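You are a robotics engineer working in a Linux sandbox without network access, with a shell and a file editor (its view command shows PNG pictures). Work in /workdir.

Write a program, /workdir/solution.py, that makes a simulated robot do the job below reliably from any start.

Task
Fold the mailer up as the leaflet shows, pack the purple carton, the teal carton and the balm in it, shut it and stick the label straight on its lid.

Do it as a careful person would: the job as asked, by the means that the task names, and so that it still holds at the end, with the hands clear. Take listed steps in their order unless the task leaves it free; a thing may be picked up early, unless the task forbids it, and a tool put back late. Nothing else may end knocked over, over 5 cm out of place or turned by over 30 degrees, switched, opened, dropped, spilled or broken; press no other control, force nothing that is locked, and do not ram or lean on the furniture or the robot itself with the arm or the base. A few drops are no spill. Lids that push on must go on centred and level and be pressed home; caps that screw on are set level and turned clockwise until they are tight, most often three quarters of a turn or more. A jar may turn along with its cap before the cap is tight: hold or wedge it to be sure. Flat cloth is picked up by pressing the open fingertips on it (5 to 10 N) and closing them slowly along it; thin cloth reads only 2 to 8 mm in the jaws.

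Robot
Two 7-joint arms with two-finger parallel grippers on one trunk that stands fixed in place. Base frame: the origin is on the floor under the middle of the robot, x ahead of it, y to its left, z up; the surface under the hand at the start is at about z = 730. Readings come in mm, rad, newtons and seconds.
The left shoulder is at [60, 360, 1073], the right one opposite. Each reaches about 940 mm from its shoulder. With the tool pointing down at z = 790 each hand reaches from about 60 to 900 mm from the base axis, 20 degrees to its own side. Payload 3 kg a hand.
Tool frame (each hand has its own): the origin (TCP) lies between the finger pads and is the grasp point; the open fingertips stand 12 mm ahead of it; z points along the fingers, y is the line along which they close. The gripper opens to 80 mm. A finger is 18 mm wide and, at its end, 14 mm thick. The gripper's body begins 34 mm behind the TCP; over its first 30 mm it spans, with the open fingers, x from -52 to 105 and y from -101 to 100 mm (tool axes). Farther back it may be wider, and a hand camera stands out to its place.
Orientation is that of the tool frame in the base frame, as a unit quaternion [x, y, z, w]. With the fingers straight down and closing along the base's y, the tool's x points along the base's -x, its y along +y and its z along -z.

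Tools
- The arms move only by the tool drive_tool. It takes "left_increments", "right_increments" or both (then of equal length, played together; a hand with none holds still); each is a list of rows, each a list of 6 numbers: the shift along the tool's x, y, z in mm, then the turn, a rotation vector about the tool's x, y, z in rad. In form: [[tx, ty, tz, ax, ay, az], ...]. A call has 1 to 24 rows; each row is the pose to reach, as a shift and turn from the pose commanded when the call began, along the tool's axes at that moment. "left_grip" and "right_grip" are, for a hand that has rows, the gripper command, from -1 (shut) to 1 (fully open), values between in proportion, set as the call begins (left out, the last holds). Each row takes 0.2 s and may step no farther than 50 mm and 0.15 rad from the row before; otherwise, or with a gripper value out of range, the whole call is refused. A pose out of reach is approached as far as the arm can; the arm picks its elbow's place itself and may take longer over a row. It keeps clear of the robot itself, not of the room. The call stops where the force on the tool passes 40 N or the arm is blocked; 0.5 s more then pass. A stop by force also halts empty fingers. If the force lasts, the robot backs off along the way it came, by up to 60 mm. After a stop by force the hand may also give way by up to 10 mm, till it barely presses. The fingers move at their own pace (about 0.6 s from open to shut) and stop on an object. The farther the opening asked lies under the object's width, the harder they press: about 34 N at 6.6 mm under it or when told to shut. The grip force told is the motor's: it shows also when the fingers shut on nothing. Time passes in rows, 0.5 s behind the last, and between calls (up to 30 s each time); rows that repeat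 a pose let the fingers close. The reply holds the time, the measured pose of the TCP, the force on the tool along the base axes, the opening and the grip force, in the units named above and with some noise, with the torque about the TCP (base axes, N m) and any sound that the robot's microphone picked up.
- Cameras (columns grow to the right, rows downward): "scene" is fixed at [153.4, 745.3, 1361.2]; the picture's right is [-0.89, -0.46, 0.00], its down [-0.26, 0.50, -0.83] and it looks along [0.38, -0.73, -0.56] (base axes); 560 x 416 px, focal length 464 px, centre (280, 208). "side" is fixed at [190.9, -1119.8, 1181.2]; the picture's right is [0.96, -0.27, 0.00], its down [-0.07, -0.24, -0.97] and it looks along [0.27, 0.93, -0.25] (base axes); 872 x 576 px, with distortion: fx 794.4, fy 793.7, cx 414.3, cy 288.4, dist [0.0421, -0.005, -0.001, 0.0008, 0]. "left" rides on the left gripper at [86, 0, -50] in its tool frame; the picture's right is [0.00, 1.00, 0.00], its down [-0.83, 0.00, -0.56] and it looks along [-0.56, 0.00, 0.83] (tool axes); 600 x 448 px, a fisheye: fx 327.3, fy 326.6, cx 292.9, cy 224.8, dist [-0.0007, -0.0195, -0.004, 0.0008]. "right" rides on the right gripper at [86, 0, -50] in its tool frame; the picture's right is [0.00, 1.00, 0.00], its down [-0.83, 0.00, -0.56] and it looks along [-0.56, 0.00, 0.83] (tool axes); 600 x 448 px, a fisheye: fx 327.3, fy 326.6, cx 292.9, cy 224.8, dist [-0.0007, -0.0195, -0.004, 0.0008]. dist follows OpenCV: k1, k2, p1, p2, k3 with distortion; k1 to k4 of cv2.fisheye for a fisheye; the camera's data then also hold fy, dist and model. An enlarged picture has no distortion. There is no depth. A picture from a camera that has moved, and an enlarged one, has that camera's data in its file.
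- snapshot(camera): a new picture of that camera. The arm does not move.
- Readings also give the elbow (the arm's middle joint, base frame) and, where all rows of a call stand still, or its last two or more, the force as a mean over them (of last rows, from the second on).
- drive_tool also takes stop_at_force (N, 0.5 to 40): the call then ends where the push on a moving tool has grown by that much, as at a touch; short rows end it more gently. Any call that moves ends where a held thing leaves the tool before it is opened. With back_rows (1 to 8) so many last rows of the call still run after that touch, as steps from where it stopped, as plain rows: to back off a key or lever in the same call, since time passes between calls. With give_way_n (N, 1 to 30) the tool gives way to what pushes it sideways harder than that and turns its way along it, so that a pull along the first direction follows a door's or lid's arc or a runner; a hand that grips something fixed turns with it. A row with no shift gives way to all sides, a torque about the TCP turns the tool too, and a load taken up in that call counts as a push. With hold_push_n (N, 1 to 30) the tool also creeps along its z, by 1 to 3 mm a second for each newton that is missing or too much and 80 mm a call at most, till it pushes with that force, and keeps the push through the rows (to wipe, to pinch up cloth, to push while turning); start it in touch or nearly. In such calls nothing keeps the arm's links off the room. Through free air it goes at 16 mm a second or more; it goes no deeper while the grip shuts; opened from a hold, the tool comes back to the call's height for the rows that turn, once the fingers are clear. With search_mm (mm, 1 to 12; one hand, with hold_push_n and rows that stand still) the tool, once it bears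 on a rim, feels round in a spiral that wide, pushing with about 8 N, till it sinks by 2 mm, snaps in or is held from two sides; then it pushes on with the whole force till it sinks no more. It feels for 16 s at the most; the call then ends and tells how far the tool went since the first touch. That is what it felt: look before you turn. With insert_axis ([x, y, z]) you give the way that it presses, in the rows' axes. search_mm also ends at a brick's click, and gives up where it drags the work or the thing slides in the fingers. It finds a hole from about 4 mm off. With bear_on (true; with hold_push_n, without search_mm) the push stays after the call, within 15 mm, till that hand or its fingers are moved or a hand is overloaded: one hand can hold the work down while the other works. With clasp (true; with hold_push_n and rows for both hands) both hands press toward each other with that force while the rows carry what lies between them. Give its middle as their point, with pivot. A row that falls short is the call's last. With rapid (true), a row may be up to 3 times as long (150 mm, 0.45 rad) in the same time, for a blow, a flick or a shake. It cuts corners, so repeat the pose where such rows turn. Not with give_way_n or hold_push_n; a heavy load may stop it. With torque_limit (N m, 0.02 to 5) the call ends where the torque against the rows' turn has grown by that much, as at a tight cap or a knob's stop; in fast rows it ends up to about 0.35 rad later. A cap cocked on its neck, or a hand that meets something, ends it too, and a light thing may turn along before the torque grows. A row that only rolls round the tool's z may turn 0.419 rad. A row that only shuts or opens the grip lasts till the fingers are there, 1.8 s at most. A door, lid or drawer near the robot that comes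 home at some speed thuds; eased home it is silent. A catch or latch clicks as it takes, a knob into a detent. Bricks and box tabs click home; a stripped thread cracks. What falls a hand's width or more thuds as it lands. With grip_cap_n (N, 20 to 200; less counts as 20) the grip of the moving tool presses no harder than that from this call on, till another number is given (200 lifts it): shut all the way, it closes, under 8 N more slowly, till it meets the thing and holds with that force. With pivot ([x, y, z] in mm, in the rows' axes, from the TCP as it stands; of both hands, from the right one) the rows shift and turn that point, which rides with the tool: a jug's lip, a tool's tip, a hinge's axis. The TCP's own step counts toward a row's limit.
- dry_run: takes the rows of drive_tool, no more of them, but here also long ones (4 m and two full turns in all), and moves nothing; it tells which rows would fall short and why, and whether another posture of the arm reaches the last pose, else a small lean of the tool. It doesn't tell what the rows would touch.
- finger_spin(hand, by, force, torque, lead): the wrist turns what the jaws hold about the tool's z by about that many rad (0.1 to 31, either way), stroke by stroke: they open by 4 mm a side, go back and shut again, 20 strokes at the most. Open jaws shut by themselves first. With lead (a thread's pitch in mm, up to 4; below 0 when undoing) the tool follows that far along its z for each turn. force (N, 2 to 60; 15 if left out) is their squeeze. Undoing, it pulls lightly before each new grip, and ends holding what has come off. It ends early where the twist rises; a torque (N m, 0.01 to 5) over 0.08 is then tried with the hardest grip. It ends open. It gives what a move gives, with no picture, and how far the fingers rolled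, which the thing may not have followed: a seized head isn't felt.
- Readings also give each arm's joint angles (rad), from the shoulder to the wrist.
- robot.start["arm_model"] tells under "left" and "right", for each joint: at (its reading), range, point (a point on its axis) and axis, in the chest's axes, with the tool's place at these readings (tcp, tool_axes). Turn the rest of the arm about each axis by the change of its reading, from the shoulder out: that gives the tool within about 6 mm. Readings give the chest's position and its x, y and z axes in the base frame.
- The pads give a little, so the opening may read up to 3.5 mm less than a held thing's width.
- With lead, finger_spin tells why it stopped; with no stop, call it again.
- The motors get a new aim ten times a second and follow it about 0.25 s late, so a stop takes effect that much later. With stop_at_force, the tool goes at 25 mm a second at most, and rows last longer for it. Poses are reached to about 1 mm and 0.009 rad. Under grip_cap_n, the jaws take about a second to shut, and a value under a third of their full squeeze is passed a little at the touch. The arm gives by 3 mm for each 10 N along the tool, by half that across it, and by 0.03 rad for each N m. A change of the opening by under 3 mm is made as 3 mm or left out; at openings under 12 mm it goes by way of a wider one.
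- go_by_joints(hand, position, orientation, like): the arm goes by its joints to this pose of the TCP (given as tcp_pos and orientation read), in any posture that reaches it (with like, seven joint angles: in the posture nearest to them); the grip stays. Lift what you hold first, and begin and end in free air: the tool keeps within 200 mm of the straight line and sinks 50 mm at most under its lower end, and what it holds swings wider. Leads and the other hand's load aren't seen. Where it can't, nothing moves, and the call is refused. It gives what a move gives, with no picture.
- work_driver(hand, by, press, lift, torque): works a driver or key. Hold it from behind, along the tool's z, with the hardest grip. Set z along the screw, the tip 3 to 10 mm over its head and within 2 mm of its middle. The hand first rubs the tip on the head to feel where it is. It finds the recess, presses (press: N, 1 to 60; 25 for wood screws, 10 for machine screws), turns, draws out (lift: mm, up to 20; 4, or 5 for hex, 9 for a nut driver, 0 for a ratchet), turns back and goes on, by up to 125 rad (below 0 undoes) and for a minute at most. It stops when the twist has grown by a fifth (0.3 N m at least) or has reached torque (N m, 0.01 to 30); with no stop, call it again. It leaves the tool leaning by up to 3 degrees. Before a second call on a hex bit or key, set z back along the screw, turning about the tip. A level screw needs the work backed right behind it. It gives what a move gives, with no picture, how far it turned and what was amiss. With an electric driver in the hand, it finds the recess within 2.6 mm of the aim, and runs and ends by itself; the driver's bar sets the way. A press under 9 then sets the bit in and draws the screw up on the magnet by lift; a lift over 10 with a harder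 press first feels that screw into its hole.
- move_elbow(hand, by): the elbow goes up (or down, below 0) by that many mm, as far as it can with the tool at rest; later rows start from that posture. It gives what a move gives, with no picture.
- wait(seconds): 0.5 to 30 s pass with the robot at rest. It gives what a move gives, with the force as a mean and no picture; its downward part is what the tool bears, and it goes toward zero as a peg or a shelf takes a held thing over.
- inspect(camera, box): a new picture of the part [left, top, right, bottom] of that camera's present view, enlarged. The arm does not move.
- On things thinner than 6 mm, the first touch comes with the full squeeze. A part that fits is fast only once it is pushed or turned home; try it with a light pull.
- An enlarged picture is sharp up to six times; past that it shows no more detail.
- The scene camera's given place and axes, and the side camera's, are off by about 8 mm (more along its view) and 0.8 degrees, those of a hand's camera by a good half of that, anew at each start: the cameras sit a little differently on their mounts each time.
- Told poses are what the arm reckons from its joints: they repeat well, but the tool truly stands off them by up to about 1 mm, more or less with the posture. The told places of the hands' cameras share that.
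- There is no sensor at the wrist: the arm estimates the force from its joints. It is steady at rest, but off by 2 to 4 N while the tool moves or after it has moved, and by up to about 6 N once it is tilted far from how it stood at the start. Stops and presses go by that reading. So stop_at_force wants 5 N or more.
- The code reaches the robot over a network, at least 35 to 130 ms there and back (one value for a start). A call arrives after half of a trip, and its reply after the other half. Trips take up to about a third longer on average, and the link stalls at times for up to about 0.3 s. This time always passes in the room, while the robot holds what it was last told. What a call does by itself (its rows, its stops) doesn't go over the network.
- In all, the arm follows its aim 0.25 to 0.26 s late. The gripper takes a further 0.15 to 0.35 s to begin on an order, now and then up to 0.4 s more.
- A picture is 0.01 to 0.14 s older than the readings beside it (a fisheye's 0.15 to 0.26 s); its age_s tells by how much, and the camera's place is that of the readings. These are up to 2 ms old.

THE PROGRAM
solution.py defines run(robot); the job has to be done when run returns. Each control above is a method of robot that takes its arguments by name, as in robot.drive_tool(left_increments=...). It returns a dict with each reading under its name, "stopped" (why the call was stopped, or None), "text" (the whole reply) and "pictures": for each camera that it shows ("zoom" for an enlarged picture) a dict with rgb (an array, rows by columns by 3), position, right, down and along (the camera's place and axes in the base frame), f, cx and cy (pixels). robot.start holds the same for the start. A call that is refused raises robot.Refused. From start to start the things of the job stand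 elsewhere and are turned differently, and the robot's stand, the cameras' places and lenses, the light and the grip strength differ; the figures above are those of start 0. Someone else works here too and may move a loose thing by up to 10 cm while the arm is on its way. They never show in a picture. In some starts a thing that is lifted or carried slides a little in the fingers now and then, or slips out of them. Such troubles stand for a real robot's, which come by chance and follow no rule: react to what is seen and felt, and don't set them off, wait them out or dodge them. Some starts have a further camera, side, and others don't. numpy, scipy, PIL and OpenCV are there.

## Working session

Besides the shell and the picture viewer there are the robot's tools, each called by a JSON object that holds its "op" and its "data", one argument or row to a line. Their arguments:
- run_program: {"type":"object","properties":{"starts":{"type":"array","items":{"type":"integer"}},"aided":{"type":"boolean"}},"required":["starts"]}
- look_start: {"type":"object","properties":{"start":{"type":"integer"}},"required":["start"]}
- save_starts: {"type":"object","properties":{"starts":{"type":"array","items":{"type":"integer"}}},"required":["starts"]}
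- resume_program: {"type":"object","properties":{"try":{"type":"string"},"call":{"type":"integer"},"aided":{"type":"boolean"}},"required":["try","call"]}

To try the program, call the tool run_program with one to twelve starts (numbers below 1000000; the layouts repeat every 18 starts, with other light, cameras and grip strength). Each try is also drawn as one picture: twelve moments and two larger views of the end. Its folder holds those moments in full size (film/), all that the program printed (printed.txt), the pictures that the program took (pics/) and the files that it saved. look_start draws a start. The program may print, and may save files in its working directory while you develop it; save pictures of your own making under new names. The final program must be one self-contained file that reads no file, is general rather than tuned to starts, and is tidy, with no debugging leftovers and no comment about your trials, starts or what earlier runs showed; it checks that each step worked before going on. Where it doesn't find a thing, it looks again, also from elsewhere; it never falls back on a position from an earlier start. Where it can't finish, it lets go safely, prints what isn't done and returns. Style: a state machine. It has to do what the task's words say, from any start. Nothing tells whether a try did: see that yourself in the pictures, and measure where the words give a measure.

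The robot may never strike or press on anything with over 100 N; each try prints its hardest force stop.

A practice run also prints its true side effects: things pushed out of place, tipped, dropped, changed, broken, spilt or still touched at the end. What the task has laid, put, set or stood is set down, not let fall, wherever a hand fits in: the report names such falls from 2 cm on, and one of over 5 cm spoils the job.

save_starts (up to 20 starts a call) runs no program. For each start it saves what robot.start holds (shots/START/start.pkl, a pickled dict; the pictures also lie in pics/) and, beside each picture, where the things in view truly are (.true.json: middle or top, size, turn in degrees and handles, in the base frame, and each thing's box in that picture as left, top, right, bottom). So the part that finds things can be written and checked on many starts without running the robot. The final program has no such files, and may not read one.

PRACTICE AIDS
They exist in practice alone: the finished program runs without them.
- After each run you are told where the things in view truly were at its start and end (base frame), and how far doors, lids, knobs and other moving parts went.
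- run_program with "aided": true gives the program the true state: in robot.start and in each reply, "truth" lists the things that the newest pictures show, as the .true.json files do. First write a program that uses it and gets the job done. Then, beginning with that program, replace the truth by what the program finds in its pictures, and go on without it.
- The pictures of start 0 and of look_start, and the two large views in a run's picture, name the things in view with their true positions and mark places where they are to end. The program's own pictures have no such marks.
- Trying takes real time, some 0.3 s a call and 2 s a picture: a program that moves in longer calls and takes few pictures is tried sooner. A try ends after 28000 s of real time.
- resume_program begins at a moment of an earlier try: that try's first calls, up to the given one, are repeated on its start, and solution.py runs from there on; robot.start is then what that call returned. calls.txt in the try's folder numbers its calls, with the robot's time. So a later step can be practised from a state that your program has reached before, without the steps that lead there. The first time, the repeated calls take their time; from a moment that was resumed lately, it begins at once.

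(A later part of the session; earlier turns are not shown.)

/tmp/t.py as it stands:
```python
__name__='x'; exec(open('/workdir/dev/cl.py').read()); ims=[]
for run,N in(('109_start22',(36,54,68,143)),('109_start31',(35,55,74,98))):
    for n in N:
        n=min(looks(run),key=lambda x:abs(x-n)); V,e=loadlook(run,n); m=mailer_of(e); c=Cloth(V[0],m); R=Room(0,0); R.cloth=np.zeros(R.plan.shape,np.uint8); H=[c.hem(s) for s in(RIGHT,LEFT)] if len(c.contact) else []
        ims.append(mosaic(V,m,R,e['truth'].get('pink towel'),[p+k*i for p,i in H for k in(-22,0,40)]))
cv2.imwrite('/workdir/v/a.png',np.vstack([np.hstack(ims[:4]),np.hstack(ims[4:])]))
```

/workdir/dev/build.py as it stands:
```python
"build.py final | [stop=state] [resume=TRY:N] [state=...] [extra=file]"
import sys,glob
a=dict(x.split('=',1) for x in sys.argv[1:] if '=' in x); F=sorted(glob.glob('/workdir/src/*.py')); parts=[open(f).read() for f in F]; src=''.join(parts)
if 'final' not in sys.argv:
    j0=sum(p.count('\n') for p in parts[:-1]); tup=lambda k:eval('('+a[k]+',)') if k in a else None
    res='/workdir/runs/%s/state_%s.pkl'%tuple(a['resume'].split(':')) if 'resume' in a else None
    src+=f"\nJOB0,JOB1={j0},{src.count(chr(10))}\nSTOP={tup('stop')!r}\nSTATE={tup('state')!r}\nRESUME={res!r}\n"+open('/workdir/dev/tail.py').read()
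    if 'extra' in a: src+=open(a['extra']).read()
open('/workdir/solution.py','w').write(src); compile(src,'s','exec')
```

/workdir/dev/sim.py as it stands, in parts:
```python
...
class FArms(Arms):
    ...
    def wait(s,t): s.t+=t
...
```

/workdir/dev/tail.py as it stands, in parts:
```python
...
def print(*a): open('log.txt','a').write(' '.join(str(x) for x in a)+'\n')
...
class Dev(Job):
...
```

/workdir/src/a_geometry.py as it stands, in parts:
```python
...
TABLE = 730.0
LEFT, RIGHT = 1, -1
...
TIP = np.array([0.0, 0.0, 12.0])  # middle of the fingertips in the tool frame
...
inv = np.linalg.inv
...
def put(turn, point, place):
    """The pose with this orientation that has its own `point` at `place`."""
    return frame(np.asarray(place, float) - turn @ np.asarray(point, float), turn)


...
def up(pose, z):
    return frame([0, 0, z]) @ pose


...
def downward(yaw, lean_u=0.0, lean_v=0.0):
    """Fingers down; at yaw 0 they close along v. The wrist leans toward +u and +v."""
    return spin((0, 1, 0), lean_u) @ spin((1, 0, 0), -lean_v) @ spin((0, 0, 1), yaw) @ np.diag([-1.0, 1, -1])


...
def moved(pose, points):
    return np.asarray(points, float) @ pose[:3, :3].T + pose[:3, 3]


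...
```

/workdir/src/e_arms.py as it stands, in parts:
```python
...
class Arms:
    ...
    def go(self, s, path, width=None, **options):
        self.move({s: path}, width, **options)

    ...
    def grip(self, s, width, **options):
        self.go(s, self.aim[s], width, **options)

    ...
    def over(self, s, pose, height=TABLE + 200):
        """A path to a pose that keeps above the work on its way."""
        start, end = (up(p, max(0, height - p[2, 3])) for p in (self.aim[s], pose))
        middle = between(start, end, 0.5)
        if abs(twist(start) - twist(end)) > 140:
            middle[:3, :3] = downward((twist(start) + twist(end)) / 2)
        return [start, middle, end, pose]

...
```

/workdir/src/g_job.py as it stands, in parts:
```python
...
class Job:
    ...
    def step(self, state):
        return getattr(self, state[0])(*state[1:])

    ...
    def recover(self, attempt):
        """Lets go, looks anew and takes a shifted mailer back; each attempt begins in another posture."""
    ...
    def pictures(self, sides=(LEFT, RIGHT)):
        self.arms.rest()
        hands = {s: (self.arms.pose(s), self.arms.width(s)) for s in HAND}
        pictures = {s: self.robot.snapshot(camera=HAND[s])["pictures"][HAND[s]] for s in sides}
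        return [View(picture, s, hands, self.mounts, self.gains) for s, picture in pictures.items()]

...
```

```bash
cd /workdir && sed -n 326,568p src/g_job.py
```

```text
            return ("slide_to_edge",)
        arms, box, gap, start = self.arms, self.mailer.pose, 56, max(0, self.angle("front") - 5)
        hold = box @ touching(downward(-90, -5, 22), [39, 55, 2], 80)

        def lift(a, bite=0.0):
            depth, radius = (7, 62.5 - bite) if a <= 78 else (0, np.interp(a, [78, 110], [55.5, 46]))
            place = [-HALF_DEPTH - radius * cos(a) - 1.5 * sin(a), -42, 1.5 + radius * sin(a) - 1.5 * cos(a)]
            return box @ put(downward(90, -12, -15), [0, gap / 2, 12 - depth], place)

        self.hover({LEFT: up(hold, 80), RIGHT: up(lift(start, -8), 80)}, {LEFT: 80, RIGHT: gap})
        arms.move({LEFT: up(hold, 8), RIGHT: up(lift(start, -8), 20)})
        arms.press(LEFT, hold, 8)
        self.expect({"front": 85}, sweep_of("front", 0, 100))
        arms.go(RIGHT, [lift(start, bite) for bite in (-8, 0, 3)], step=8)
        angles = [a for a in (5, 10, 15, 20, 30, 40, 50, 60, 70, 78, 90, 100, 110, 120, 130, 152) if a > start]
        arms.go(RIGHT, [lift(a, np.interp(a, [15, 45], [3, 0])) for a in angles], step=8)
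        arms.wait(6)
        arms.go(RIGHT, [lift(a) for a in (137, 122, 107, 92)] + [lift(70, -6)], step=14)
        arms.both(lambda s: up(arms.aim[s], 90))
        self.observe()
        self.require(self.angle("front") > 76, "the front wall does not stand")
        return ("make_room", "lid", "fold_wings")

    def make_room(self, part, *then):
        """Takes the mailer to where the next part of the job has room."""
        for _ in range(3):
            self.station = self.room.best_place(part)
            if self.lies_at(self.station, 9, 3):
                break
            self.slide_box(self.station)
        return then

    def lies_at(self, place, distance, angle):
        off = self.mailer.place - place
        return np.abs(off[:2]).max() < distance and abs(wrap(off[2])) < angle

    def slide_box(self, goal):
        """Slides the mailer by its front wall."""
        arms, box, pinch = self.arms, self.mailer.pose, front_pinch(RIGHT, -32, self.angle("front"), z=40)
        watch = self.lookout(LEFT, side=220 + max(0, goal[1] - box[1, 3]))
        self.hover({LEFT: watch, RIGHT: up(box @ pinch, 70)}, {RIGHT: 44}, grip_cap_n=200)
        arms.go(RIGHT, box @ pinch, step=15)
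        self.pinch(RIGHT)
        arms.go(RIGHT, on_table(*goal) @ pinch, step=10, turn=0.04)
        self.mailer, self.station = self.mailer.copy(goal), goal
        arms.let_go(RIGHT)
        self.observe()
        self.room.update(self.views, self.mailer)

    def fold_wings(self):
        """Both hands squeeze the lid's wings up by their edges, then push them over."""
        arms, box, u, length, gap = self.arms, self.mailer.pose, 198, 54, 60

        def least():
            return min(self.angle("wing", s) for s in HAND)

        def edge(s, a, bite):
            place = [u, s * (WING_HINGE + (length - bite) * cos(a) + 1.5 * sin(a)), (length - bite) * sin(a) + 0.5]
            return box @ put(downward(0, 0, s * 4), [0, s * gap / 2, 12], place)

        def push(s, a, radius, lower=12.0):
            v, z = WING_HINGE + radius * cos(a) + 1.5 * sin(a), 1.5 + radius * sin(a) - 1.5 * cos(a) - lower
            return box @ put(downward(-90 * s, 0, s * max(0, a - 90) * 0.2), [-9, 0, 12], [u, s * v, max(1, z)])

        if least() > 80:
            return ("fold_back",)
        if least() < 6:
            self.hover({s: up(edge(s, 0, -6), 60) for s in HAND}, gap)
            arms.both(lambda s: up(edge(s, 0, -6), 6))
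            self.expect({("wing", s): 10 for s in HAND}, *(sweep_of(("wing", s), 0, 30) for s in HAND))
            arms.both(lambda s: [edge(s, 0, -6), edge(s, 0, 6.5)], step=4)
            arms.both(lambda s: [edge(s, a, 6.5) for a in (8, 16, 24, 31)], step=5)
            arms.both(lambda s: [edge(s, 20, 1), edge(s, 12, -8), up(edge(s, 12, -8), 35)], step=12)
            self.observe()
            self.require(least() >= 6, "a wing does not rise")
            box = self.mailer.pose
        self.hover({s: up(push(s, 0, length + 6), 60) for s in HAND}, 0)
        arms.both(lambda s: up(push(s, 0, length + 6), 8))
        arms.both(lambda s: push(s, 0, length + 6), step=4)
        self.expect({("wing", s): 96 for s in HAND}, *(sweep_of(("wing", s), 0, 120, 12) for s in HAND))
        rising = [(a, length - bite) for a, bite in ((5, 1), (15, 2), (30, 2), (45, 1), (60, 0), (75, 0))]
        falling = [(a, 42, 0) for a in (90, 100, 110, 120, 130, 140, 150, 158, 162, 165, 167, 169)]
        arms.both(lambda s: [push(s, *p) for p in rising + falling], step=8)
        arms.wait(2)
        arms.both(lambda s: [push(s, a, 42, 0) for a in range(160, 79, -20)] + [up(push(s, 80, 42, 0), 40)], step=16)
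        self.observe()
        self.require(least() > 80, "a wing does not stand")
        return ("fold_back",)

    def fold_back(self):
        """Breaks the back wall's creases with a grip close to them, then overbends them with the hands apart."""
        if self.angle("back") < 6:
            self.carry_lid(25, 26, (8, 16, 24, 32, 40, 50, 60, 72), 2, (45, 20))
            self.require(self.angle("back") >= 6, "the back wall does not rise")
        if self.angle("back") < 58:
            self.carry_lid(-27, 52, (16, 24, 32, 40, 50, 65, 80, 100, 115, 128, 140, 150), 7, (130, 110, 90))
        self.require(self.angle("back") >= 58, "the back wall does not stand")
        return ("make_room", "sides", "fold_ears", RIGHT)

    def carry_lid(self, hold_at, grip_at, forth, seconds, back):
        """One hand holds the base down; the other carries the level lid over it by a wing, and back.

        The wing's edge bears on the hand's body, which keeps it from turning in the fingers.
        """
        arms, box = self.arms, self.mailer.pose
        start, slope = self.angle("back"), self.angle("back") + self.angle("lid")
        hold = box @ touching(downward(0, -6, 3.5), [hold_at, 11, CARD], 80)

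        def wing(wall, lid_slope=0.0):
            grip = put(downward(0, 24), TIP, [LID_HINGE + grip_at, WING_HINGE, 22 - grip_at / 17])
            return box @ lid_frame(wall, lid_slope) @ grip

        self.hover({LEFT: up(wing(start, slope), 80), RIGHT: up(hold, 100)}, {LEFT: 40, RIGHT: 80})
        arms.move({LEFT: wing(start, slope), RIGHT: up(hold, 10)}, step=15)
        self.pinch(LEFT)
        arms.press(RIGHT, hold, 9)
        self.expect({"back": 0.8 * back[-1], "lid": -back[-1], ("wing", LEFT): 90}, back_shapes())
        arms.go(LEFT, [wing(a) for a in forth if a > start], step=5)
        arms.wait(seconds)
        arms.go(LEFT, [wing(a) for a in back], step=10)
        arms.let_go(LEFT)
        arms.go(RIGHT, up(hold, 110))
        self.observe()

    def fold_ears(self, s):
        """One hand holds the far side flap down while the other twists both ears of a side in."""
        def standing_out():
            return [end for end in (FRONT, BACK) if self.angle("ear", s, end) < 72]

        if standing_out():
            arms = self.arms
            hold = self.mailer.pose @ touching(downward(90 * s, 8, s * 15), [0, -s * 195, CARD])
            self.hover({-s: up(hold, 90)}, 0)
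            arms.go(-s, up(hold, 12))
            arms.press(-s, hold, 8)
            for end in standing_out():
                self.twist_ear(s, end)
            arms.go(-s, up(hold, 110))
            self.observe()
            self.require(not standing_out(), "an ear still stands out")
        return ("fold_ears", LEFT) if s == RIGHT else ("crease_side", RIGHT)

    def twist_ear(self, s, end):
        arms, box, wall, now = self.arms, self.mailer.pose, self.angle(WALL[end]), self.angle("ear", s, end)
        yaw, lean, least = {(LEFT, BACK): (-90, 12, -15), (RIGHT, BACK): (90, 12, -15),
                            (LEFT, FRONT): (90, 0, 14), (RIGHT, FRONT): (90, 0, -4)}[s, end]
        start = max(now, least)

        def ear(turn, wall_angle=87.0):
            swing = about((0, 0, s * end), (end * HALF_DEPTH, s * EAR_HINGE, 0), turn)
            return box @ wall_frame(end, wall_angle) @ swing @ put(
                downward(yaw, 0, s * lean), TIP, [end * HALF_DEPTH, s * (EAR_HINGE + 34), 40])

        arms.go(s, arms.over(s, up(ear(start, wall + 3), 75), TABLE + 150), 60)
        arms.go(s, ear(start, wall + 3), step=15)
        self.pinch(s)
        self.expect({("ear", s, end): 81}, sweep_of(("ear", s, end), -9, 90, 15))
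        arms.go(s, [ear(a) for a in np.linspace(start, 140, 9)], turn=0.13)
        arms.wait(5)
        arms.go(s, [ear(a) for a in np.linspace(140, 84, 4)])
        arms.let_go(s, 24)

    def crease_side(self, s):
        """Rolls the box over a side's crease by its front wall, so that the side flap stays lifted."""
        if self.angle("outer", s) < 22:
            arms, box = self.arms, self.mailer.pose
            pinch = front_pinch(LEFT, -s * 45, self.angle("front") + 1, z=17)

            def rolled(a):
                return box @ up(about((-s, 0, 0), (0, s * HALF_WIDTH, CARD / 2), a) @ pinch, -2 * min(1, a / 20))

            self.stand_by(RIGHT)
            if s == LEFT:
                arms.swing(LEFT, self.lookout(LEFT), roll=-1.05)
            self.hover({LEFT: up(rolled(0), 90)}, 40)
            arms.go(LEFT, up(rolled(0), 12), step=20)
            arms.go(LEFT, rolled(0), step=6)
            self.pinch(LEFT)
            self.expect({("outer", s): 39}, sweep_of(("outer", s), 0, 60))
            arms.go(LEFT, [rolled(a) for a in range(8, 81, 8)], step=14)
            arms.wait(6)
            arms.go(LEFT, [rolled(a) for a in range(72, -1, -8)], step=22)
            arms.let_go(LEFT, rise=65)
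            self.observe()
            self.require(self.angle("outer", s) >= 22, "a side flap stays flat")
        return ("crease_side", LEFT) if s == RIGHT else ("make_room", "sides", "roll_side", RIGHT)

    def roll_side(self, s):
        """Stands a side wall up, rolls its inner half over the ears and presses its tabs home."""
        if self.angle("outer", s) < 22:
            return ("crease_side", s)
        if not self.locked(s):
            arms, box, helper = self.arms, self.mailer.pose, -s
            back, slope = self.angle("back"), self.angle("back") + self.angle("lid")

            def finger(outer, fold, distance, gap, lean, with_back):
                v, z = side_point(outer, fold, distance)
                return box @ put(downward(0, 0, s * lean), [0, -s * (gap / 2 + FINGER * with_back), 12], [0, s * v, z])

            def wing(a):
                pinch = put(downward(0, 22), TIP, [LID_HINGE + 54, helper * WING_HINGE, 22])
                return box @ lid_frame(a, slope + a - back) @ pinch

            hold = box @ front_pinch(helper, helper * 66, 89, 8, 38)
            start = finger(min(30, self.angle("outer", s) - 6), 0, 64, 0, 0, 1)
            self.hover({helper: up(hold, 70), s: up(start, 80)}, {helper: 44, s: 0}, grip_cap_n=200)
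            arms.move({helper: hold, s: start}, step=15)
            self.pinch(helper)
            arms.go(helper, up(hold, -2))
            squared = {"back": 88, "front": 88, ("ear", s, FRONT): 90, ("ear", s, BACK): 90}
            self.expect(side_shapes(s)[-1] | squared, side_shapes(s))
            rising = ((39, 0, 50, 0, 0), (55, 2, 50, 0, 4), (70, 6, 51, 0, 8), (85, 12, 52, 0, 12))
            arms.go(s, [finger(*p, 1) for p in rising], step=8)
            arms.go(s, [finger(87, fold, 52, 64, 15, 1) for fold in (30, 45, 60)], 64, step=6)
            if back < 83:
                arms.let_go(helper, rise=75)
                arms.go(helper, up(wing(back), 70), 40)
                arms.go(helper, wing(back), step=15)
                self.pinch(helper)
                arms.go(helper, wing(91), step=8)
            arms.go(s, [finger(outer, fold, 39, 64, 15, 0) for outer, fold in ((87, 78), (87, 92), (88, 105))], step=5)
            for fold, distance, gap, lean in ((120, 40, 50, 12), (135, 41, 41, 9), (150, 41, 33, 6), (165, 40, 23, 2)):
                arms.go(s, [finger(89, fold, distance, gap, lean, 0)] * 2, gap, step=6)
                if fold == 135 and back >= 83:
                    self.step_aside(helper)
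            self.seat(s, held=back < 83)
            self.observe()
            self.require(self.locked(s), "a side wall is not locked")
        return ("roll_side", LEFT) if s == RIGHT else ("make_room", "shutting", "pick", 0)

    def locked(self, s):
        return self.angle("outer", s) > 82 and self.angle("top", s) + self.angle("inner", s) > 160

    def step_aside(self, s, width=30):
        self.arms.grip(s, width)
        clear, axes = drawn_back(self.arms.aim[s], 42), self.mailer.pose[:3, :3]
        self.arms.go(s, [frame(axes @ shift) @ clear for shift in ((0, 0, 0), (0, s * 60, 15), (0, s * 170, 110))])

    def seat(self, s, held):
        """Squeezes a rolled wall flat and pushes it down till its tabs click into their slots."""
        arms, box = self.arms, self.mailer.pose

        def wall(z, rock=0):
```

```bash
cd /workdir && cat src/f_poses.py src/e_arms.py
```

```text
# ---------------------------------------------------------------- poses in the mailer's frame

LID_AXIS = np.array([63.0, 64.0])  # (u, z) of the lid's crease once the box stands
LID_TOP, LID_DEPTH = 64.0, TUCK_HINGE - LID_HINGE
GRASP_DEPTH = 11.0  # how far the fingertips reach down the sides of the goods
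OPEN_BOX = [(-66, 66, 102, 67), (60, 245, 91, 140)]
FEEDER_AND_LABEL = [(-24, 100, 63, LABEL_HEIGHT + 2), (-50, 0, 35, LABEL_HEIGHT + 4)]
LABEL_BERTH = (0.0, -19.0)
BESIDE_LID = put(downward(105), TIP, [120, -210, 215])


def wall_frame(end, angle):
    """Carries what is planned on an upright front or back wall to that wall at an angle."""
    return about((0, end, 0), (end * HALF_DEPTH, 0, CARD / 2), 90 - angle)


def front_pinch(s, v, angle, lean=0.0, z=36.0):
    return wall_frame(FRONT, angle) @ put(downward(-90 * s, 0, s * lean), TIP, [-HALF_DEPTH, v, z])


def lid_frame(back, slope):
    """Carries the flat lid to where it is with the back wall at an angle and itself at a slope."""
    wall = about((0, -1, 0), (HALF_DEPTH, 0, CARD / 2), back)
    return wall @ about((0, -1, 0), (LID_HINGE, 0, CARD / 2), slope - back)


def side_point(outer, fold, distance):
    """(|v|, z) on the outside of the inner side wall, with the double crease folded by `fold`."""
    return ((HALF_WIDTH, CARD / 2) + 62.6 * heading(outer) + 7 * heading(outer + fold / 2)
            + distance * heading(outer + fold) + CARD / 2 * heading(outer + fold - 90))


def lid_way(opening):
    """(u, z) direction of the lid, opened by this angle."""
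    return np.array([-cos(opening), sin(opening)])


def on_lid(opening, back_from_tuck):
    """(u, z) on the outside of the lid."""
    return LID_AXIS + (LID_DEPTH - back_from_tuck) * lid_way(opening) + CARD / 2 * lid_way(opening + 90)


def on_tuck(opening, fold, distance, outside=CARD / 2):
    """(u, z) on the tuck flap."""
    crease = LID_AXIS + LID_DEPTH * lid_way(opening)
    return crease + distance * lid_way(opening - fold) + outside * lid_way(opening - fold + 90)


def lid_finger(point, v, offset, lean=0.0):
    """The left hand, closing along u, with the tip of a finger `offset` from its middle at (u, z)."""
    return put(downward(-90, lean), [0, offset, 12], [point[0], v, point[1]])


def label_pinch(place, slant):
    """Fingers that lean back from a label's end. They turn and shift to the left by `slant` degrees and mm."""
    return put(downward(-90, -45) @ spin((0, 1, 0), -slant), TIP, np.add(place, (0, slant, 0)))


def touching(turn, place, width=0):
    """The pose that has the lowest edge or corner of the fingertips at a place.

    Both fingers pressed flat on the board would chatter, so a hand that presses it leans on one of them.
    """
    corners = np.array([(x, y * (width / 2 + FINGER), 12) for x in (-9, 9) for y in (-1, 1)])
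    heights = corners @ turn[2]
    return put(turn, corners[heights < heights.min() + 0.1].mean(0), place)


def across(good, turn=0, lean=0, tilt=0, offset=0):
    """A pose that has one of the goods between the fingers, with the hand turned, leaning and off its middle."""
    axes = downward((good.place[2] + 60) % 180 - 60 + turn) @ spin((0, 1, 0), lean) @ spin((1, 0, 0), tilt)
    return put(axes, TIP, [*good.place[:2] + offset * heading(good.place[2]), good.top - GRASP_DEPTH])


def way_clear(pose, blocks):
    """How far a hand has to go to the right, or else up, to be clear of blocks (u0, u1, half width, height)."""
    u, v, z = moved(pose, np.vstack([box_edges(box, 22) for box in hand_boxes(42) + CAMERA_AND_WRIST])).T
    depths = [np.column_stack([v + half, top - z])[(u0 < u) & (u < u1) & (np.abs(v) < half) & (z < top)]
              for u0, u1, half, top in blocks]
    return np.vstack(depths).max(0, initial=0)


def grasps(good, box, feeder):
    """Grasps of one of the goods, the best first, each with how far the box has to give way to the left."""
    ranked = []
    for turn, lean, tilt, offset in product((0, 180), (0, 14, 28), (0, 14, -14), (0, 18, -18)):
        grasp = across(good, turn, lean, tilt, offset)
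        overlap, rise = way_clear(inv(box) @ grasp, OPEN_BOX)[0], way_clear(inv(feeder) @ grasp, FEEDER_AND_LABEL)[1]
        awkward = turn / 60 + lean / 7 + abs(tilt) / 1.5 + abs(offset) / 12
        ranked.append((awkward + 5 * (overlap > 0) + overlap / 15 + 5 * rise, grasp, overlap))
    return [way[1:] for way in sorted(ranked, key=lambda way: way[0]) if way[2] < 130 and twist(way[1]) > -70]


def sweep_of(crease, low, high, step=10):
    return [{crease: float(angle)} for angle in np.arange(low, high + 1, step)]


def back_shapes():
    """What the back wall and the lid may look like: the lid is level or droops."""
    return [{"back": a, "lid": -droop - a} for a in range(0, 91, 9) for droop in (0, 10, 18) if 4 * droop <= a]


def side_shapes(s):
    """What a side wall may look like: flat, leaning, half rolled or locked."""
    shapes = [(outer, 0, 0) for outer in range(0, 81, 10)]
    shapes += [(outer, fold / 2, fold / 2) for outer in (50, 65, 80) for fold in (30, 60, 90, 120)] + [(90, 85, 95)]
    return [dict(zip((("outer", s), ("top", s), ("inner", s)), shape)) for shape in shapes]


# ------------------------------------------------------------------------------------- moving

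STIFFNESS = 2.2  # N for each mm that an arm gives
SHOULDER = {s: np.array([60.0, 360.0 * s]) for s in HAND}
ROLLS = (0.25, 0.6, -0.3)  # rolls of the upper arm (rad), the best for keeping the wrists apart first


class Trouble(Exception):
    """A step did not go as planned."""


class Arms:
    """Drives the hands through poses given in the base frame."""

    def __init__(self, robot):
        self.robot, self.last = robot, robot.start
        self.aim = {s: self.pose(s) for s in HAND}
        self.aimed_width = dict.fromkeys(HAND, 80)
        self.carrying = {}  # for each hand that carries something, the pose at which it took it
        self.usual_roll = ROLLS[0]

    def pose(self, s):
        turn = Rotation.from_quat(self.last[HAND[s] + "_orientation"]).as_matrix()
        return frame(self.last[HAND[s] + "_tcp_pos"], turn)

    def width(self, s):
        return self.last[HAND[s] + "_gripper_width"]

    def force(self, s):
        return np.array(self.last[HAND[s] + "_ft_force"])

    def call(self, tool, **arguments):
        try:
            self.last = getattr(self.robot, tool)(**arguments)
        except self.robot.Refused as refusal:
            raise Trouble(f"{tool} was refused: {refusal}") from None

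    def wait(self, seconds):
        self.call("wait", seconds=seconds)

    def rest(self):
        """Lets the hands come to rest in free air, and takes up any offset from their aims."""
        self.wait(0.5)
        for s in HAND:
            distance, angle = apart(self.aim[s], self.pose(s))
            if distance > 1.8 or angle > 0.015:
                self.aim[s] = self.pose(s)

    def rows(self, paths, step, turn):
        """Cuts the hands' paths into equally many short steps."""
        paths = {s: [path] if isinstance(path, np.ndarray) else list(path) for s, path in paths.items()}
        rows, previous = [], {s: self.aim[s] for s in paths}
        for k in range(max(map(len, paths.values()), default=0)):
            goal = {s: path[min(k, len(path) - 1)] for s, path in paths.items()}
            gaps = [apart(previous[s], goal[s]) for s in paths]
            n = max(1, *(math.ceil(max(distance / step, angle / turn)) for distance, angle in gaps))
            rows += [{s: between(previous[s], goal[s], i / n) for s in paths} for i in range(1, n + 1)]
            previous = goal
        return rows

    def increments(self, s, poses):
        changes = [inv(self.aim[s]) @ pose for pose in poses]
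        return {HAND[s] + "_increments": [[*map(float, c[:3, 3]), *map(float, rotvec(c[:3, :3]))] for c in changes]}

    def reaches(self, s, poses):
        return "fall short" not in self.robot.dry_run(**self.increments(s, poses))["text"]

    def drive(self, rows, widths, options):
        arguments = dict(options)
        for s in rows[0]:
            arguments.update(self.increments(s, [row[s] for row in rows]))
            if widths.get(s) is not None and s not in self.carrying:
                self.aimed_width[s] = widths[s]
                arguments[HAND[s] + "_grip"] = float(np.clip(widths[s] / 40 - 1, -1, 1))
        self.call("drive_tool", **arguments)
        self.aim.update(rows[-1])

    def move(self, paths, width=None, step=40, turn=0.14, retries=2, **options):
        """Runs one pose or a list of poses for each hand named. An overload is tried again slowly."""
        widths = width if isinstance(width, dict) else dict.fromkeys(paths, width)
        rows = self.rows(paths, step, turn)
        while rows:
            before, batch = dict(self.aim), rows[:24]
            self.drive(batch, widths, options)
            text = self.last["text"]
            if "out of reach" in text:
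                self.aim.update({s: self.pose(s) for s in paths if apart(self.aim[s], self.pose(s))[0] > 12})
                raise Trouble("a pose is out of reach")
            if not self.last["stopped"]:
                rows = rows[24:]
                continue
            overload = "force on the tool passed" in text
            if "left the tool" in text:
                self.carrying.clear()
            self.aim.update({s: self.pose(s) for s in (HAND if overload else paths)})
            if "hold_push_n" in options or "stop_at_force" in options:
                return
            row = re.search(r"row (\d+)", text)
            if not overload or not retries or not row:
                raise Trouble(f"the arm was stopped: {self.last['stopped']}")
            retries -= 1
            for s in HAND:
                if s not in paths and apart(before[s], self.aim[s])[0] > 2:
                    self.move({s: before[s]}, step=4, retries=0)
            done = int(row.group(1))
            self.move(batch[done - 1], widths, step=3, turn=0.05, retries=0, **options)
            rows = rows[done:]

    def go(self, s, path, width=None, **options):
        self.move({s: path}, width, **options)

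    def both(self, path_of, width=None, **options):
        self.move({s: path_of(s) for s in HAND}, width, **options)

    def grip(self, s, width, **options):
        self.go(s, self.aim[s], width, **options)

    def press(self, s, touch, depth):
        """Presses the fingertips down, from the pose at which they just touch."""
        inward = unit(SHOULDER[s] - touch[:2, 3])
        self.go(s, up(touch, 6))
        self.go(s, [touch, frame([*(0.3 * depth * inward), -depth]) @ touch], step=3)

    def pull(self, s, path, limit):
        """Follows a path bit by bit, and ends where a force over a limit lasts."""
        for row in self.rows({s: path}, 18, 0.14):
            self.move(row, step=9)
            if np.linalg.norm(self.force(s)) > limit:
                self.wait(1.5)
                if np.linalg.norm(self.force(s)) > limit:
                    return

    def let_go(self, s, width=30, rise=45):
        self.grip(s, width)
        clear = drawn_back(self.aim[s], 35)
        self.go(s, [clear, up(clear, rise)])

    def over(self, s, pose, height=TABLE + 200):
        """A path to a pose that keeps above the work on its way."""
        start, end = (up(p, max(0, height - p[2, 3])) for p in (self.aim[s], pose))
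        middle = between(start, end, 0.5)
        if abs(twist(start) - twist(end)) > 140:
            middle[:3, :3] = downward((twist(start) + twist(end)) / 2)
        return [start, middle, end, pose]

    def swing(self, s, pose, roll=None, forearm=0.0):
        """Goes to a pose by the joints, with the elbow up and the upper arm and the forearm at their rolls (rad)."""
        roll = self.usual_roll if roll is None else roll
        swivel = -s * math.radians(bearing(pose[:2, 3] - SHOULDER[s]))
        goal = {"hand": HAND[s], "position": [*map(float, pose[:3, 3])],
                "orientation": [*map(float, Rotation.from_matrix(pose[:3, :3]).as_quat())],
                "like": [swivel - roll, 0, roll, 2.3, forearm, 0.9, swivel + s * math.radians(twist(pose)) - forearm]}
        try:
            self.call("go_by_joints", **goal)
        except Trouble:
            self.go(s, self.over(s, pose))
            self.call("go_by_joints", **goal)
        self.aim[s] = pose if apart(pose, self.pose(s))[0] < 5 else self.pose(s)

    def roll(self, s):
        return self.last[HAND[s] + "_joint angles"][2]

    def forearm(self, s):
        return self.last[HAND[s] + "_joint angles"][4]

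    def twisted(self, s, limit):
        """Whether the upper arm has crept away from its usual roll."""
        return abs(self.roll(s) - self.usual_roll) > limit
```

```bash
cd /workdir && timeout 500 python dev/sim.py 13 2>&1 | tail -30; cat dev/x_alarm.py; ls dev
```

```text
== 13 [(405, 170), (460, 205), (475, 185), (475, 185), (460, 150), (460, 150)] t=662 calls=289
   fold_wings 394 elbow(1158,r)
   fold_wings 396 elbow(1145,r)
   fold_wings 397 elbow(1157,r)
   fold_wings 404 elbow(1166,r)
   fold_wings 408 elbow(1122,r)
   fold_wings 410 elbow(1146,r)
   fold_back 438 arm(20,(5,6))
   fold_back 117 arm(23,(5,6))
   fold_ears 1 480 jm(0.01,l7)
   fold_ears 1 183 jm(0.01,l7)
   crease_tuck 688 jm(0.0,l6)
   shut_lid 736 elbow(1138,r)
   shut_lid 737 elbow(1149,r)
   shut_lid 747 elbow(1162,r)
   lay_label 820 jm(0.02,l5)
   lay_label 821 elbow(1158,r)
   lay_label 822 elbow(1151,r)
   lay_label 824 jm(0.02,l5)
   lay_label 827 elbow(1169,r)
   lay_label 117 jm(0.0,l6) err(220,l) tw(2.3,l)

_Fit=Fit
class Fit(_Fit):
    def __init__(s,*a,**k):
        _Fit.__init__(s,*a,**k)
        if k.get('reaches')==(8,5,3,2): s.share=0
arm.py
base.py
build.py
cam.py
cl.py
clear.py
ctest.py
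ed.py
fake.py
feas.py
ftest.py
goods.py
gtest.py
gtest2.py
gtest3.py
hk.py
l.sh
last.sh
last_exp.py
log.sh
ltest.py
ltest2.py
ltest3.py
ltest4.py
m.sh
mid.py
mk.sh
mont.py
mtest.py
off.py
places.py
post.py
seq.py
shots.py
sim.py
steps.py
stopsearch.py
t.py
tail.py
tops.py
x.sh
x_alarm.py
zooms.py
```

```bash
cd /workdir && ls runs/127_start265/state_5*.pkl; tail -40 runs/127_start265/log.txt; grep -n "class Good" -A75 src/c_vision.py
```

```text
runs/127_start265/state_504.pkl
runs/127_start265/state_512.pkl
runs/127_start265/state_515.pkl
runs/127_start265/state_526.pkl
runs/127_start265/state_536.pkl
runs/127_start265/state_538.pkl
runs/127_start265/state_568.pkl
[470 718s/1960] pick 0
[482 737s/1979] lay_in 0
[490 749s/2000] pick 0
   packed purple carton True (array([0.9, -42.8, 16.0]), 180.0, 0)
[493 751s/2004] pick 1
[504 768s/2022] lay_in 1
[512 780s/2042] pick 1
   packed teal carton True (array([0.8, 0.2, 16.0]), -180.0, 0)
[515 782s/2045] pick 2
[526 799s/2062] lay_in 2
   ! 527 lay_in 639 stopped in row 21 (right hand): the held thing left the tool; the commanded pose is now the measured one
   shot 529
lay_in: the arm was stopped: stopped in row 21 (right hand): the held thing left the tool; the commanded pose is now the measured one
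   see 536 [459.5 149.4 0.1] s0.95 d0.5 err[-0.5 2.4 0.1]
[536 812s/2081] lay_in 2
[538 816s/2084] pick 2
   packed balm False (array([3.4, -164.4, 11.0]), 178.0, 0)
   see 568 [458.3 201.6 0.0] s0.93 d0.4 err[-0.7 2.6 0.0]
[568 861s/2137] pick 2
   packed balm False (array([4.5, -216.6, 11.0]), 178.0, 0)
   shot 597
pick: the balm is not in the fingers
   see 604 [458.0 201.9 0.1] s0.94 d0.5 err[-1.0 2.9 0.1]
[604 914s/2193] pick 2
   packed balm False (array([4.7, -216.9, 11.0]), 178.0, 0)
   shot 633
pick: the balm is not in the fingers
   see 641 [458.4 201.8 -0.2] s0.94 d0.4 err[-0.6 2.8 -0.2]
[641 970s/2252] pick 2
   packed balm False (array([5.1, -216.8, 11.0]), 178.0, 0)
   shot 670
pick: the balm is not in the fingers
   see 677 [458.5 201.9 -0.0] s0.93 d0.4 err[-0.5 2.9 -0.0]
[677 1024s/2308] pick 2
   packed balm False (array([4.6, -216.9, 11.0]), 178.0, 0)
   shot 706
pick: the balm is not in the fingers
Not done: pick, and the steps after it.
   towel [[559.0, 535.0, 753.0]] [[547.0, 559.0, 758.0]]
END [710 1072s/2359]
377:class Good:
378-    """One of the things to pack: its size, its place across the box and its colour's likeness."""
379-
380-    def __init__(self, name, size, berth, likeness):
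381-        self.name, self.size, self.berth, self.likeness = name, size, berth, likeness
382-        self.place, self.top, self.lifted = None, None, False
383-        self.floors = ()  # the heights of what it may lie on
384-        self.offset = 0.0  # how far off its middle it is held
385-
386-    def hue(self, view):
387-        red, green, blue = np.moveaxis(view.tone, 2, 0)
388-        return np.clip(self.likeness(red - green, blue - green), 0, 1)
389-
390-    def outline(self, margin=0):
391-        u, v = np.array(self.size[:2]) / 2 + margin
392-        return rectangle(-u, u, -v, v)
393-
394-    def find(self, view, plan, mailer):
395-        """Looks for a block of its colour and size beside the mailer; tells whether there is one."""
396-        top, pattern = TABLE + TRAY + self.size[2], [[self.outline()], [self.outline(12)]]
397-        colour = plan.from_above([view], top, self.hue)
398-        colour *= 1 - plan.paint([moved(mailer.pose, at_height(rectangle(-70, 70, -100, 100), 0))])
399-
400-        def sample(image, points):
401-            return read(image, view.project(moved(on_table(*self.place, top), at_height(points, 0))))
402-
403-        for _ in range(3):
404-            _, self.place = plan.best_place(colour, pattern, np.subtract, range(-90, 90, 6))
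405-            colour[np.linalg.norm(plan.points - self.place[:2], axis=2) < 40] = 0
406-            on_mat = np.mean(sample(view.chroma, along_outline(self.outline(6), 5)[0]) < GREEN) > 0.55
407-            self.top, self.floors = top, (0, PILE) if self.lifted else (0,) if on_mat else (TRAY,)
408-            self.shows(view, 14)
409-            if self.shows(view, 4) and sample(self.hue(view), inside_outline(self.outline(), 3)).mean() > 0.3:
410-                return True
411-        return False
412-
413-    def shows(self, view, reach):
414-        """Whether its edges show within reach of its place, which they correct."""
415-        eye, fits = view.camera[:3, 3], []
416-        for floor in self.floors:
417-            top = TABLE + floor + self.size[2]
418-            guess = eye[:2] + (self.place[:2] - eye[:2]) * (eye[2] - top) / (eye[2] - self.top)
419-            place, contrast = fit_rectangle([view], [*guess, self.place[2]], self.size, top, reach)
420-            fits.append((contrast * (0.85 if floor == PILE else 1), top, place))
421-        contrast, self.top, self.place = max(fits)
422-        return contrast > 0.25
423-
424-    def share_in(self, view, mailer):
425-        """How much of its top shows within the box."""
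426-        spots = moved(mailer.pose, at_height(inside_outline(rectangle(-55, 55, -85, 85), 2), CARD + self.size[2]))
427-        return read(self.hue(view), view.project(spots)).sum() * 4 / np.prod(self.size[:2])
428-
429-
430-def make_goods():
431-    """The goods in packing order. Colours are logs of red / green and blue / green, against the mat's."""
432-    return [
433-        Good("purple carton", (74, 27, 27), -43, lambda r, b: np.minimum(r - 0.15, 1.5 * b - 0.5 * r - 0.05) / 0.25),
434-        Good("teal carton", (74, 27, 27), 0, lambda r, b: np.minimum.reduce(
435-            [(0.2 - r) / 0.12, (b - 0.02) / 0.04, (0.3 - b) / 0.1])),
436-        Good("balm", (70, 26, 22), 43, lambda r, b: np.minimum((r - 0.1) / 0.15, (-b - 0.5 * r - 0.02) / 0.35)),
437-    ]
438-
439-
440-def find_label(views, plan):
441-    """(x, y, yaw) of the white label on its dark feeder, or None."""
442-    z = TABLE + LABEL_HEIGHT
443-    light = plan.from_above(views, z, lambda view: np.clip(view.tone[..., 1] - 0.1, -0.6, 0.7))
444-    parts = [[rectangle(-42, 42, -27, 27)], [rectangle(-5, 45, 34, 54)], [rectangle(-5, 45, -54, -34)],
445-             [rectangle(49, 90, -50, 50)]]
446-    for _ in range(4):
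447-        _, rough = plan.best_place(light, parts, lambda paper, *dark: paper - np.maximum.reduce(dark),
448-                                   range(-180, 180, 6))
449-        place, contrast = fit_rectangle(views, rough, LABEL, z, 9, np.arange(-10, 10.5), FREE_END)
450-        if contrast > ON_FEEDER:
451-            return fit_rectangle(views, place, LABEL, z, 3, np.arange(-2, 2.1, 0.25), FREE_END)[0]
452-        light[np.linalg.norm(plan.points - rough[:2], axis=2) < 50] = 0
```

```bash
cd /workdir && cp -r src bak/src_128 && python dev/build.py resume=127_start265:538 stop="'crease_tuck'" && tail -3 solution.py && grep -n "^STOP\|^RESUME" solution.py
```

```text
_si=Good.share_in
def _share(s,*a): r=_si(s,*a); detail('   share',s.name,'%.2f'%r); return r
Good.share_in=_share
1990:STOP=('crease_tuck',)
1992:RESUME='/workdir/runs/127_start265/state_538.pkl'
```

{"op": "resume_program", "data": {
  "try": "127_start265",
  "call": 538,
  "aided": true
}}

```text
start 265: the program ran to its end; ended at 908 s after 73 calls; force stops 2, the hardest at 40 N; side effects: none; picture: runs/128_start265/film.png
truly, at the start (base frame, mm): mailer middle [452.0, 232.0, 732.0], turned -106.0 degrees; purple carton middle [698.0, -30.0, 749.0], turned -73.0 degrees; mailer inside top [455.0, 231.0, 733.0], turned -106.0 degrees; teal carton middle [643.0, -45.0, 749.0], turned -75.0 degrees; balm middle [589.0, -60.0, 747.0], turned -78.0 degrees; label middle [372.0, -163.0, 805.0], turned -83.0 degrees; mailer left back ear middle [574.0, 324.0, 732.0], turned to -0.0 degrees (shut 90.0, open 0.0); mailer left outer wall middle [488.0, 357.0, 732.0], turned to 1.0 degrees (shut 90.0, open 0.0); mailer left wall top middle [498.0, 390.0, 733.0],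 turned to 1.3 degrees (shut 90.0, open 0.0); mailer left lid wing middle [660.0, 286.0, 732.0], turned to -0.0 degrees (shut 90.0, open 0.0); mailer left inner wall middle [507.0, 423.0, 735.0], turned to 1.3 degrees (shut 90.0, open 0.0); mailer back wall middle [541.0, 206.0, 732.0], turned to -0.1 degrees (shut 90.0, open 0.0); pink towel middle [559.0, 535.0, 753.0], its own corners [[614.0, 623.0, 733.0], [502.0, 549.0, 732.0], [439.0, 488.0, 733.0], [725.0, 544.0, 733.0]], 30% lying open; mailer lid middle [629.0, 181.0, 732.0], turned to 0.1 degrees (shut 90.0, open 0.0); mailer left front ear middle [398.0, 375.0, 732.0], turned to -0.0 degrees (shut 90.0, open 0.0); swatch stick middle [608.0, -318.0, 748.0], turned 90.0 degrees
truly, at the end (base frame, mm): mailer middle [460.0, 145.0, 731.0], turned -90.0 degrees; purple carton middle [459.0, 100.0, 746.0], turned 176.0 degrees; mailer inside top [464.0, 145.0, 733.0], turned -90.0 degrees; teal carton middle [459.0, 145.0, 746.0], turned 176.0 degrees; balm middle [470.0, 187.0, 744.0], turned 176.0 degrees; label middle [372.0, -163.0, 805.0], turned -83.0 degrees; mailer right lid wing middle [579.0, 60.0, 825.0], turned to 94.9 degrees (shut 90.0, open 0.0); mailer left lid wing middle [580.0, 232.0, 825.0], turned to 89.9 degrees (shut 90.0, open 0.0); mailer right wall top middle [459.0, 50.0, 795.0], turned to 80.3 degrees (shut 90.0, open 0.0); mailer left wall top middle [460.0, 240.0, 795.0], turned to 81.6 degrees (shut 90.0, open 0.0); mailer right back ear middle [494.0, 50.0, 762.0], turned to 89.5 degrees (shut 90.0, open 0.0); mailer right outer wall middle [459.0, 47.0, 763.0], turned to 89.6 degrees (shut 90.0, open 0.0); mailer right inner wall middle [459.0, 54.0, 765.0], turned to 98.9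 degrees (shut 90.0, open 0.0); mailer left back ear middle [494.0, 240.0, 762.0], turned to 89.5 degrees (shut 90.0, open 0.0); mailer left outer wall middle [460.0, 244.0, 763.0], turned to 89.6 degrees (shut 90.0, open 0.0); mailer left inner wall middle [460.0, 236.0, 764.0], turned to 97.7 degrees (shut 90.0, open 0.0)
truly, parts that move: mailer left back ear turns from 90 (shut) to 0 (open) degrees: -0 at the start, -6.7 to 140.2 on the way, 89.5 at the end; mailer left outer wall turns from 90 (shut) to 0 (open) degrees: 1 at the start, -0 to 90.4 on the way, 89.6 at the end; mailer left wall top turns from 90 (shut) to 0 (open) degrees: 1.3 at the start, -0.4 to 98.5 on the way, 81.6 at the end; mailer left lid wing turns from 90 (shut) to 0 (open) degrees: -0 at the start, -0 to 172 on the way, 89.9 at the end; mailer left inner wall turns from 90 (shut) to 0 (open) degrees: 1.3 at the start, 0.2 to 104.2 on the way, 97.7 at the end; mailer back wall turns from 90 (shut) to 0 (open) degrees: -0.1 at the start, -0.1 to 138 on the way, 89.1 at the end; mailer lid turns from 90 (shut) to 0 (open) degrees: 0.1 at the start, -140 to 0.1 on the way, -82.4 at the end; mailer left front ear turns from 90 (shut) to 0 (open) degrees: -0 at the start, -10.4 to 139.4 on the way, 89.5 at the end
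```

```bash
cd /workdir; cat runs/128_start265/log.txt; cut -c1-220 runs/128_start265/moves.txt | tail -70
```

```text
[538 816s/1557] pick 2
   packed balm False (array([3.4, -164.4, 11.0]), 178.0, 0)
   special grasp [-0.0 28.0 0.0] [-18.0 0.0 0.0] overlap 40
   see 566 [458.4 200.0 -0.1] s0.93 d0.4 err[-0.6 3.0 -0.1]
[566 852s/1599] pick 2
   packed balm False (array([4.9, -215.0, 11.0]), 178.0, 0)
   special grasp [0.0 28.0 -0.0] [-18.0 0.0 0.0] overlap 0
[585 878s/1623] lay_in 2
[593 888s/1640] pick 2
   packed balm True (array([0.5, 43.0, 14.0]), -180.0, 0)
[596 891s/1642] make_room shutting crease_tuck
   see 609 [459.1 147.4 -0.4] s0.91 d0.4 err[-0.9 2.4 -0.4]
   towel [] [[547.0, 559.0, 758.0]]
END [611 908s/1665]
541 823 pictures 94 
   share balm 0.00
543 826 packed 606  R[10 -40 196] F[1 1 -1] w80.0
544 827 pictures 94 
   share balm 0.00
546 830 approach 595  R[30 -210 279] F[0 1 -1] w80.0
547 831 pictures 94 
   rect [465.7 -14.2 -2.0] 0.84
   rect [463.5 -17.7 -2.0] 0.44
   rect [465.7 -14.2 -2.0] 0.84
   rect [463.4 -17.7 -2.0] 0.43
549 834 approach 597  R[6 -164 112] F[0 0 0] w42.4
550 835 pictures 94 
   rect [465.7 -13.7 -1.0] 1.02
   rect [456.6 -9.5 -2.0] 0.25
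   grasp balm 752.0 [2.7 1.3 -179.0] [463.0, -15.0, 741.0]
552 835 dry every row is in reach
553 839 slide_box 366  L[39 271 260] F[2 0 0] w80.0 R[-63 -32 110] F[0 0 1] w42.4
554 840 pictures 94 
557 842 slide_box 367  R[-62 -32 40] F[0 0 1] w42.4
558 844 slide_box 368  R[-62 -32 40] F[1 -1 1] w2.8
559 846 slide_box 369  R[-63 18 40] F[1 -2 0] w2.8
560 847 slide_box 371  R[-63 -32 40] F[1 -2 0] w30.0
561 848 slide_box 371  R[-64 -32 120] F[1 0 -1] w30.0
562 850 withdraw 117  L[40 200 260] F[0 0 0] w80.0 R[40 -201 261] F[1 2 -1] w79.6
563 851 withdraw 120  L[40 200 260] F[0 0 0] w80.0 q[-0.09, -0.23, -0.0, 2.52, -0.01, 0.85, -1.48]
564 852 pictures 94 
567 854 stand_by 125  L[21 361 308] F[1 -1 0] w80.0
568 858 packed 606  R[9 0 195] F[2 -1 0] w79.6
569 858 pictures 94 
   share balm 0.00
571 862 packed 606  R[10 -40 195] F[0 2 -1] w79.6
572 863 pictures 94 
   share balm 0.00
574 866 approach 595  R[32 -210 279] F[0 1 -1] w79.6
575 867 pictures 94 
   rect [465.6 -13.6 -2.0] 0.85
   rect [463.4 -13.3 -2.0] 0.43
   rect [466.1 -13.6 -2.0] 0.86
   rect [462.9 -13.2 -2.0] 0.44
577 870 approach 597  R[8 -214 112] F[0 -1 0] w41.6
578 871 pictures 94 
   rect [465.6 -13.1 -2.0] 1.03
   rect [456.5 -9.8 -1.0] 0.27
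   grasp balm 752.0 [2.6 1.9 -180.0] [463.0, -15.0, 741.0]
580 871 dry every row is in reach
581 874 pick 630  R[25 -214 46] F[-1 0 2] w41.6
582 875 pictures 94 
   rect [465.6 -13.1 -2.0] 1.06
   rect [463.6 -9.6 -1.0] 0.24
584 877 pick 632  R[25 -214 11] F[0 0 2] w41.6
585 878 pick 633  R[25 -214 11] F[0 0 2] w24.8
586 882 lay_in 644  R[19 43 110] F[1 -1 -1] w24.8
587 883 pictures 94 
590 884 lay_in 646  R[18 43 54] F[0 0 -1] w24.8
591 886 lay_in 647  R[19 43 27] F[2 -1 6] w25.2
592 888 lay_in 649  R[19 43 27] F[1 0 1] w32.8
593 888 lay_in 650  R[19 42 94] F[0 0 -1] w32.8
594 890 packed 606  R[9 0 195] F[1 1 -1] w80.0
595 891 pictures 94 
   share balm 1.02
597 896 slide_box 366  L[40 220 260] F[0 -1 0] w80.0 R[-63 -32 110] F[-1 0 -2] w44.0
598 896 pictures 94 
601 898 slide_box 367  R[-63 -32 40] F[0 1 1] w44.0
602 900 slide_box 368  R[-63 -32 40] F[0 1 1] w2.8
603 901 slide_box 369  R[-61 -82 41] F[-1 2 0] w2.8
604 902 slide_box 371  R[-63 -32 41] F[0 2 -1] w30.0
605 904 slide_box 371  R[-64 -32 121] F[0 0 -2] w30.0
606 906 withdraw 117  L[40 200 260] F[1 0 0] w80.0 R[40 -199 260] F[0 0 -1] w80.0
607 908 pictures 94 
```

```bash
cd /workdir && cat > dev/x_drop.py <<'EOF'

def _exp(s):
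    arms=s.arms; g=s.goods[2]
    for kind,*p in DROPS:
        st=('pick',2); n=0
        while st==('pick',2) and n<4:
            n+=1
            try: st=s.step(st)
            except Trouble as t: print('trouble',t); s.recover(n+1)
        if st!=('lay_in',2): print('ended in',st); return st
        pose=s.mailer.pose@put(downward(p[3]),TIP,p[:3]) if kind=='box' else put(downward(p[3]),TIP,[p[0],p[1],TABLE+p[2]])
        arms.go(RIGHT,arms.over(RIGHT,pose,TABLE+140),step=30); arms.carrying.clear(); arms.grip(RIGHT,50); arms.wait(1)
        arms.go(RIGHT,up(pose,100)); s.pictures([RIGHT]); t=s.robot.tr['balm']; print('DROP',kind,p,s.robot.n,t['centre'],moved(inv(s.mailer.pose),t['centre']),t['yaw'],t['tilt'])
    return ('pick',2)
Dev.exp=_exp
DROPS=[('box',10,-125,110,0),('box',10,-108,110,0),('base',480,-150,110,60),('box',10,-102,110,0),('box',10,-95,110,0),('box',10,-85,110,0)]
EOF
python dev/build.py resume=127_start265:538 stop="'take_label'" state="'exp'" extra=dev/x_drop.py && echo ok
```

```text
ok
```

{"op": "resume_program", "data": {
  "try": "127_start265",
  "call": 538,
  "aided": true
}}

```text
start 265: the program ran to its end; ended at 1080 s after 216 calls; force stops 0; side effects: none; picture: runs/129_start265/film.png
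truly, at the start (base frame, mm): mailer middle [452.0, 232.0, 732.0], turned -106.0 degrees; purple carton middle [698.0, -30.0, 749.0], turned -73.0 degrees; mailer inside top [455.0, 231.0, 733.0], turned -106.0 degrees; teal carton middle [643.0, -45.0, 749.0], turned -75.0 degrees; balm middle [589.0, -60.0, 747.0], turned -78.0 degrees; label middle [372.0, -163.0, 805.0], turned -83.0 degrees; mailer left back ear middle [574.0, 324.0, 732.0], turned to -0.0 degrees (shut 90.0, open 0.0); mailer left outer wall middle [488.0, 357.0, 732.0], turned to 1.0 degrees (shut 90.0, open 0.0); mailer left wall top middle [498.0, 390.0, 733.0], turned to 1.3 degrees (shut 90.0, open 0.0); mailer left lid wing middle [660.0, 286.0, 732.0], turned to -0.0 degrees (shut 90.0, open 0.0); mailer left inner wall middle [507.0, 423.0, 735.0], turned to 1.3 degrees (shut 90.0, open 0.0); mailer back wall middle [541.0, 206.0, 732.0], turned to -0.1 degrees (shut 90.0, open 0.0); pink towel middle [559.0, 535.0, 753.0], its own corners [[614.0, 623.0, 733.0], [502.0, 549.0, 732.0], [439.0, 488.0, 733.0], [725.0, 544.0, 733.0]], 30% lying open; mailer lid middle [629.0, 181.0, 732.0], turned to 0.1 degrees (shut 90.0, open 0.0); mailer left front ear middle [398.0, 375.0, 732.0], turned to -0.0 degrees (shut 90.0, open 0.0); swatch stick middle [608.0, -318.0, 748.0], turned 90.0 degrees
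truly, at the end (base frame, mm): 
truly, parts that move: mailer left back ear turns from 90 (shut) to 0 (open) degrees: -0 at the start, -0 to 89.5 on the way, 89.5 at the end; mailer left outer wall turns from 90 (shut) to 0 (open) degrees: 1 at the start, 1 to 89.6 on the way, 89.6 at the end; mailer left wall top turns from 90 (shut) to 0 (open) degrees: 1.3 at the start, 1.3 to 81.6 on the way, 81.6 at the end; mailer left lid wing turns from 90 (shut) to 0 (open) degrees: -0 at the start, -0 to 89.9 on the way, 89.9 at the end; mailer left inner wall turns from 90 (shut) to 0 (open) degrees: 1.3 at the start, 1.3 to 97.7 on the way, 97.7 at the end; mailer back wall turns from 90 (shut) to 0 (open) degrees: -0.1 at the start, -0.1 to 89.1 on the way, 89.1 at the end; mailer lid turns from 90 (shut) to 0 (open) degrees: 0.1 at the start, -82.5 to 0.1 on the way, -82.5 at the end; mailer left front ear turns from 90 (shut) to 0 (open) degrees: -0 at the start, -0 to 89.5 on the way, 89.5 at the end
```

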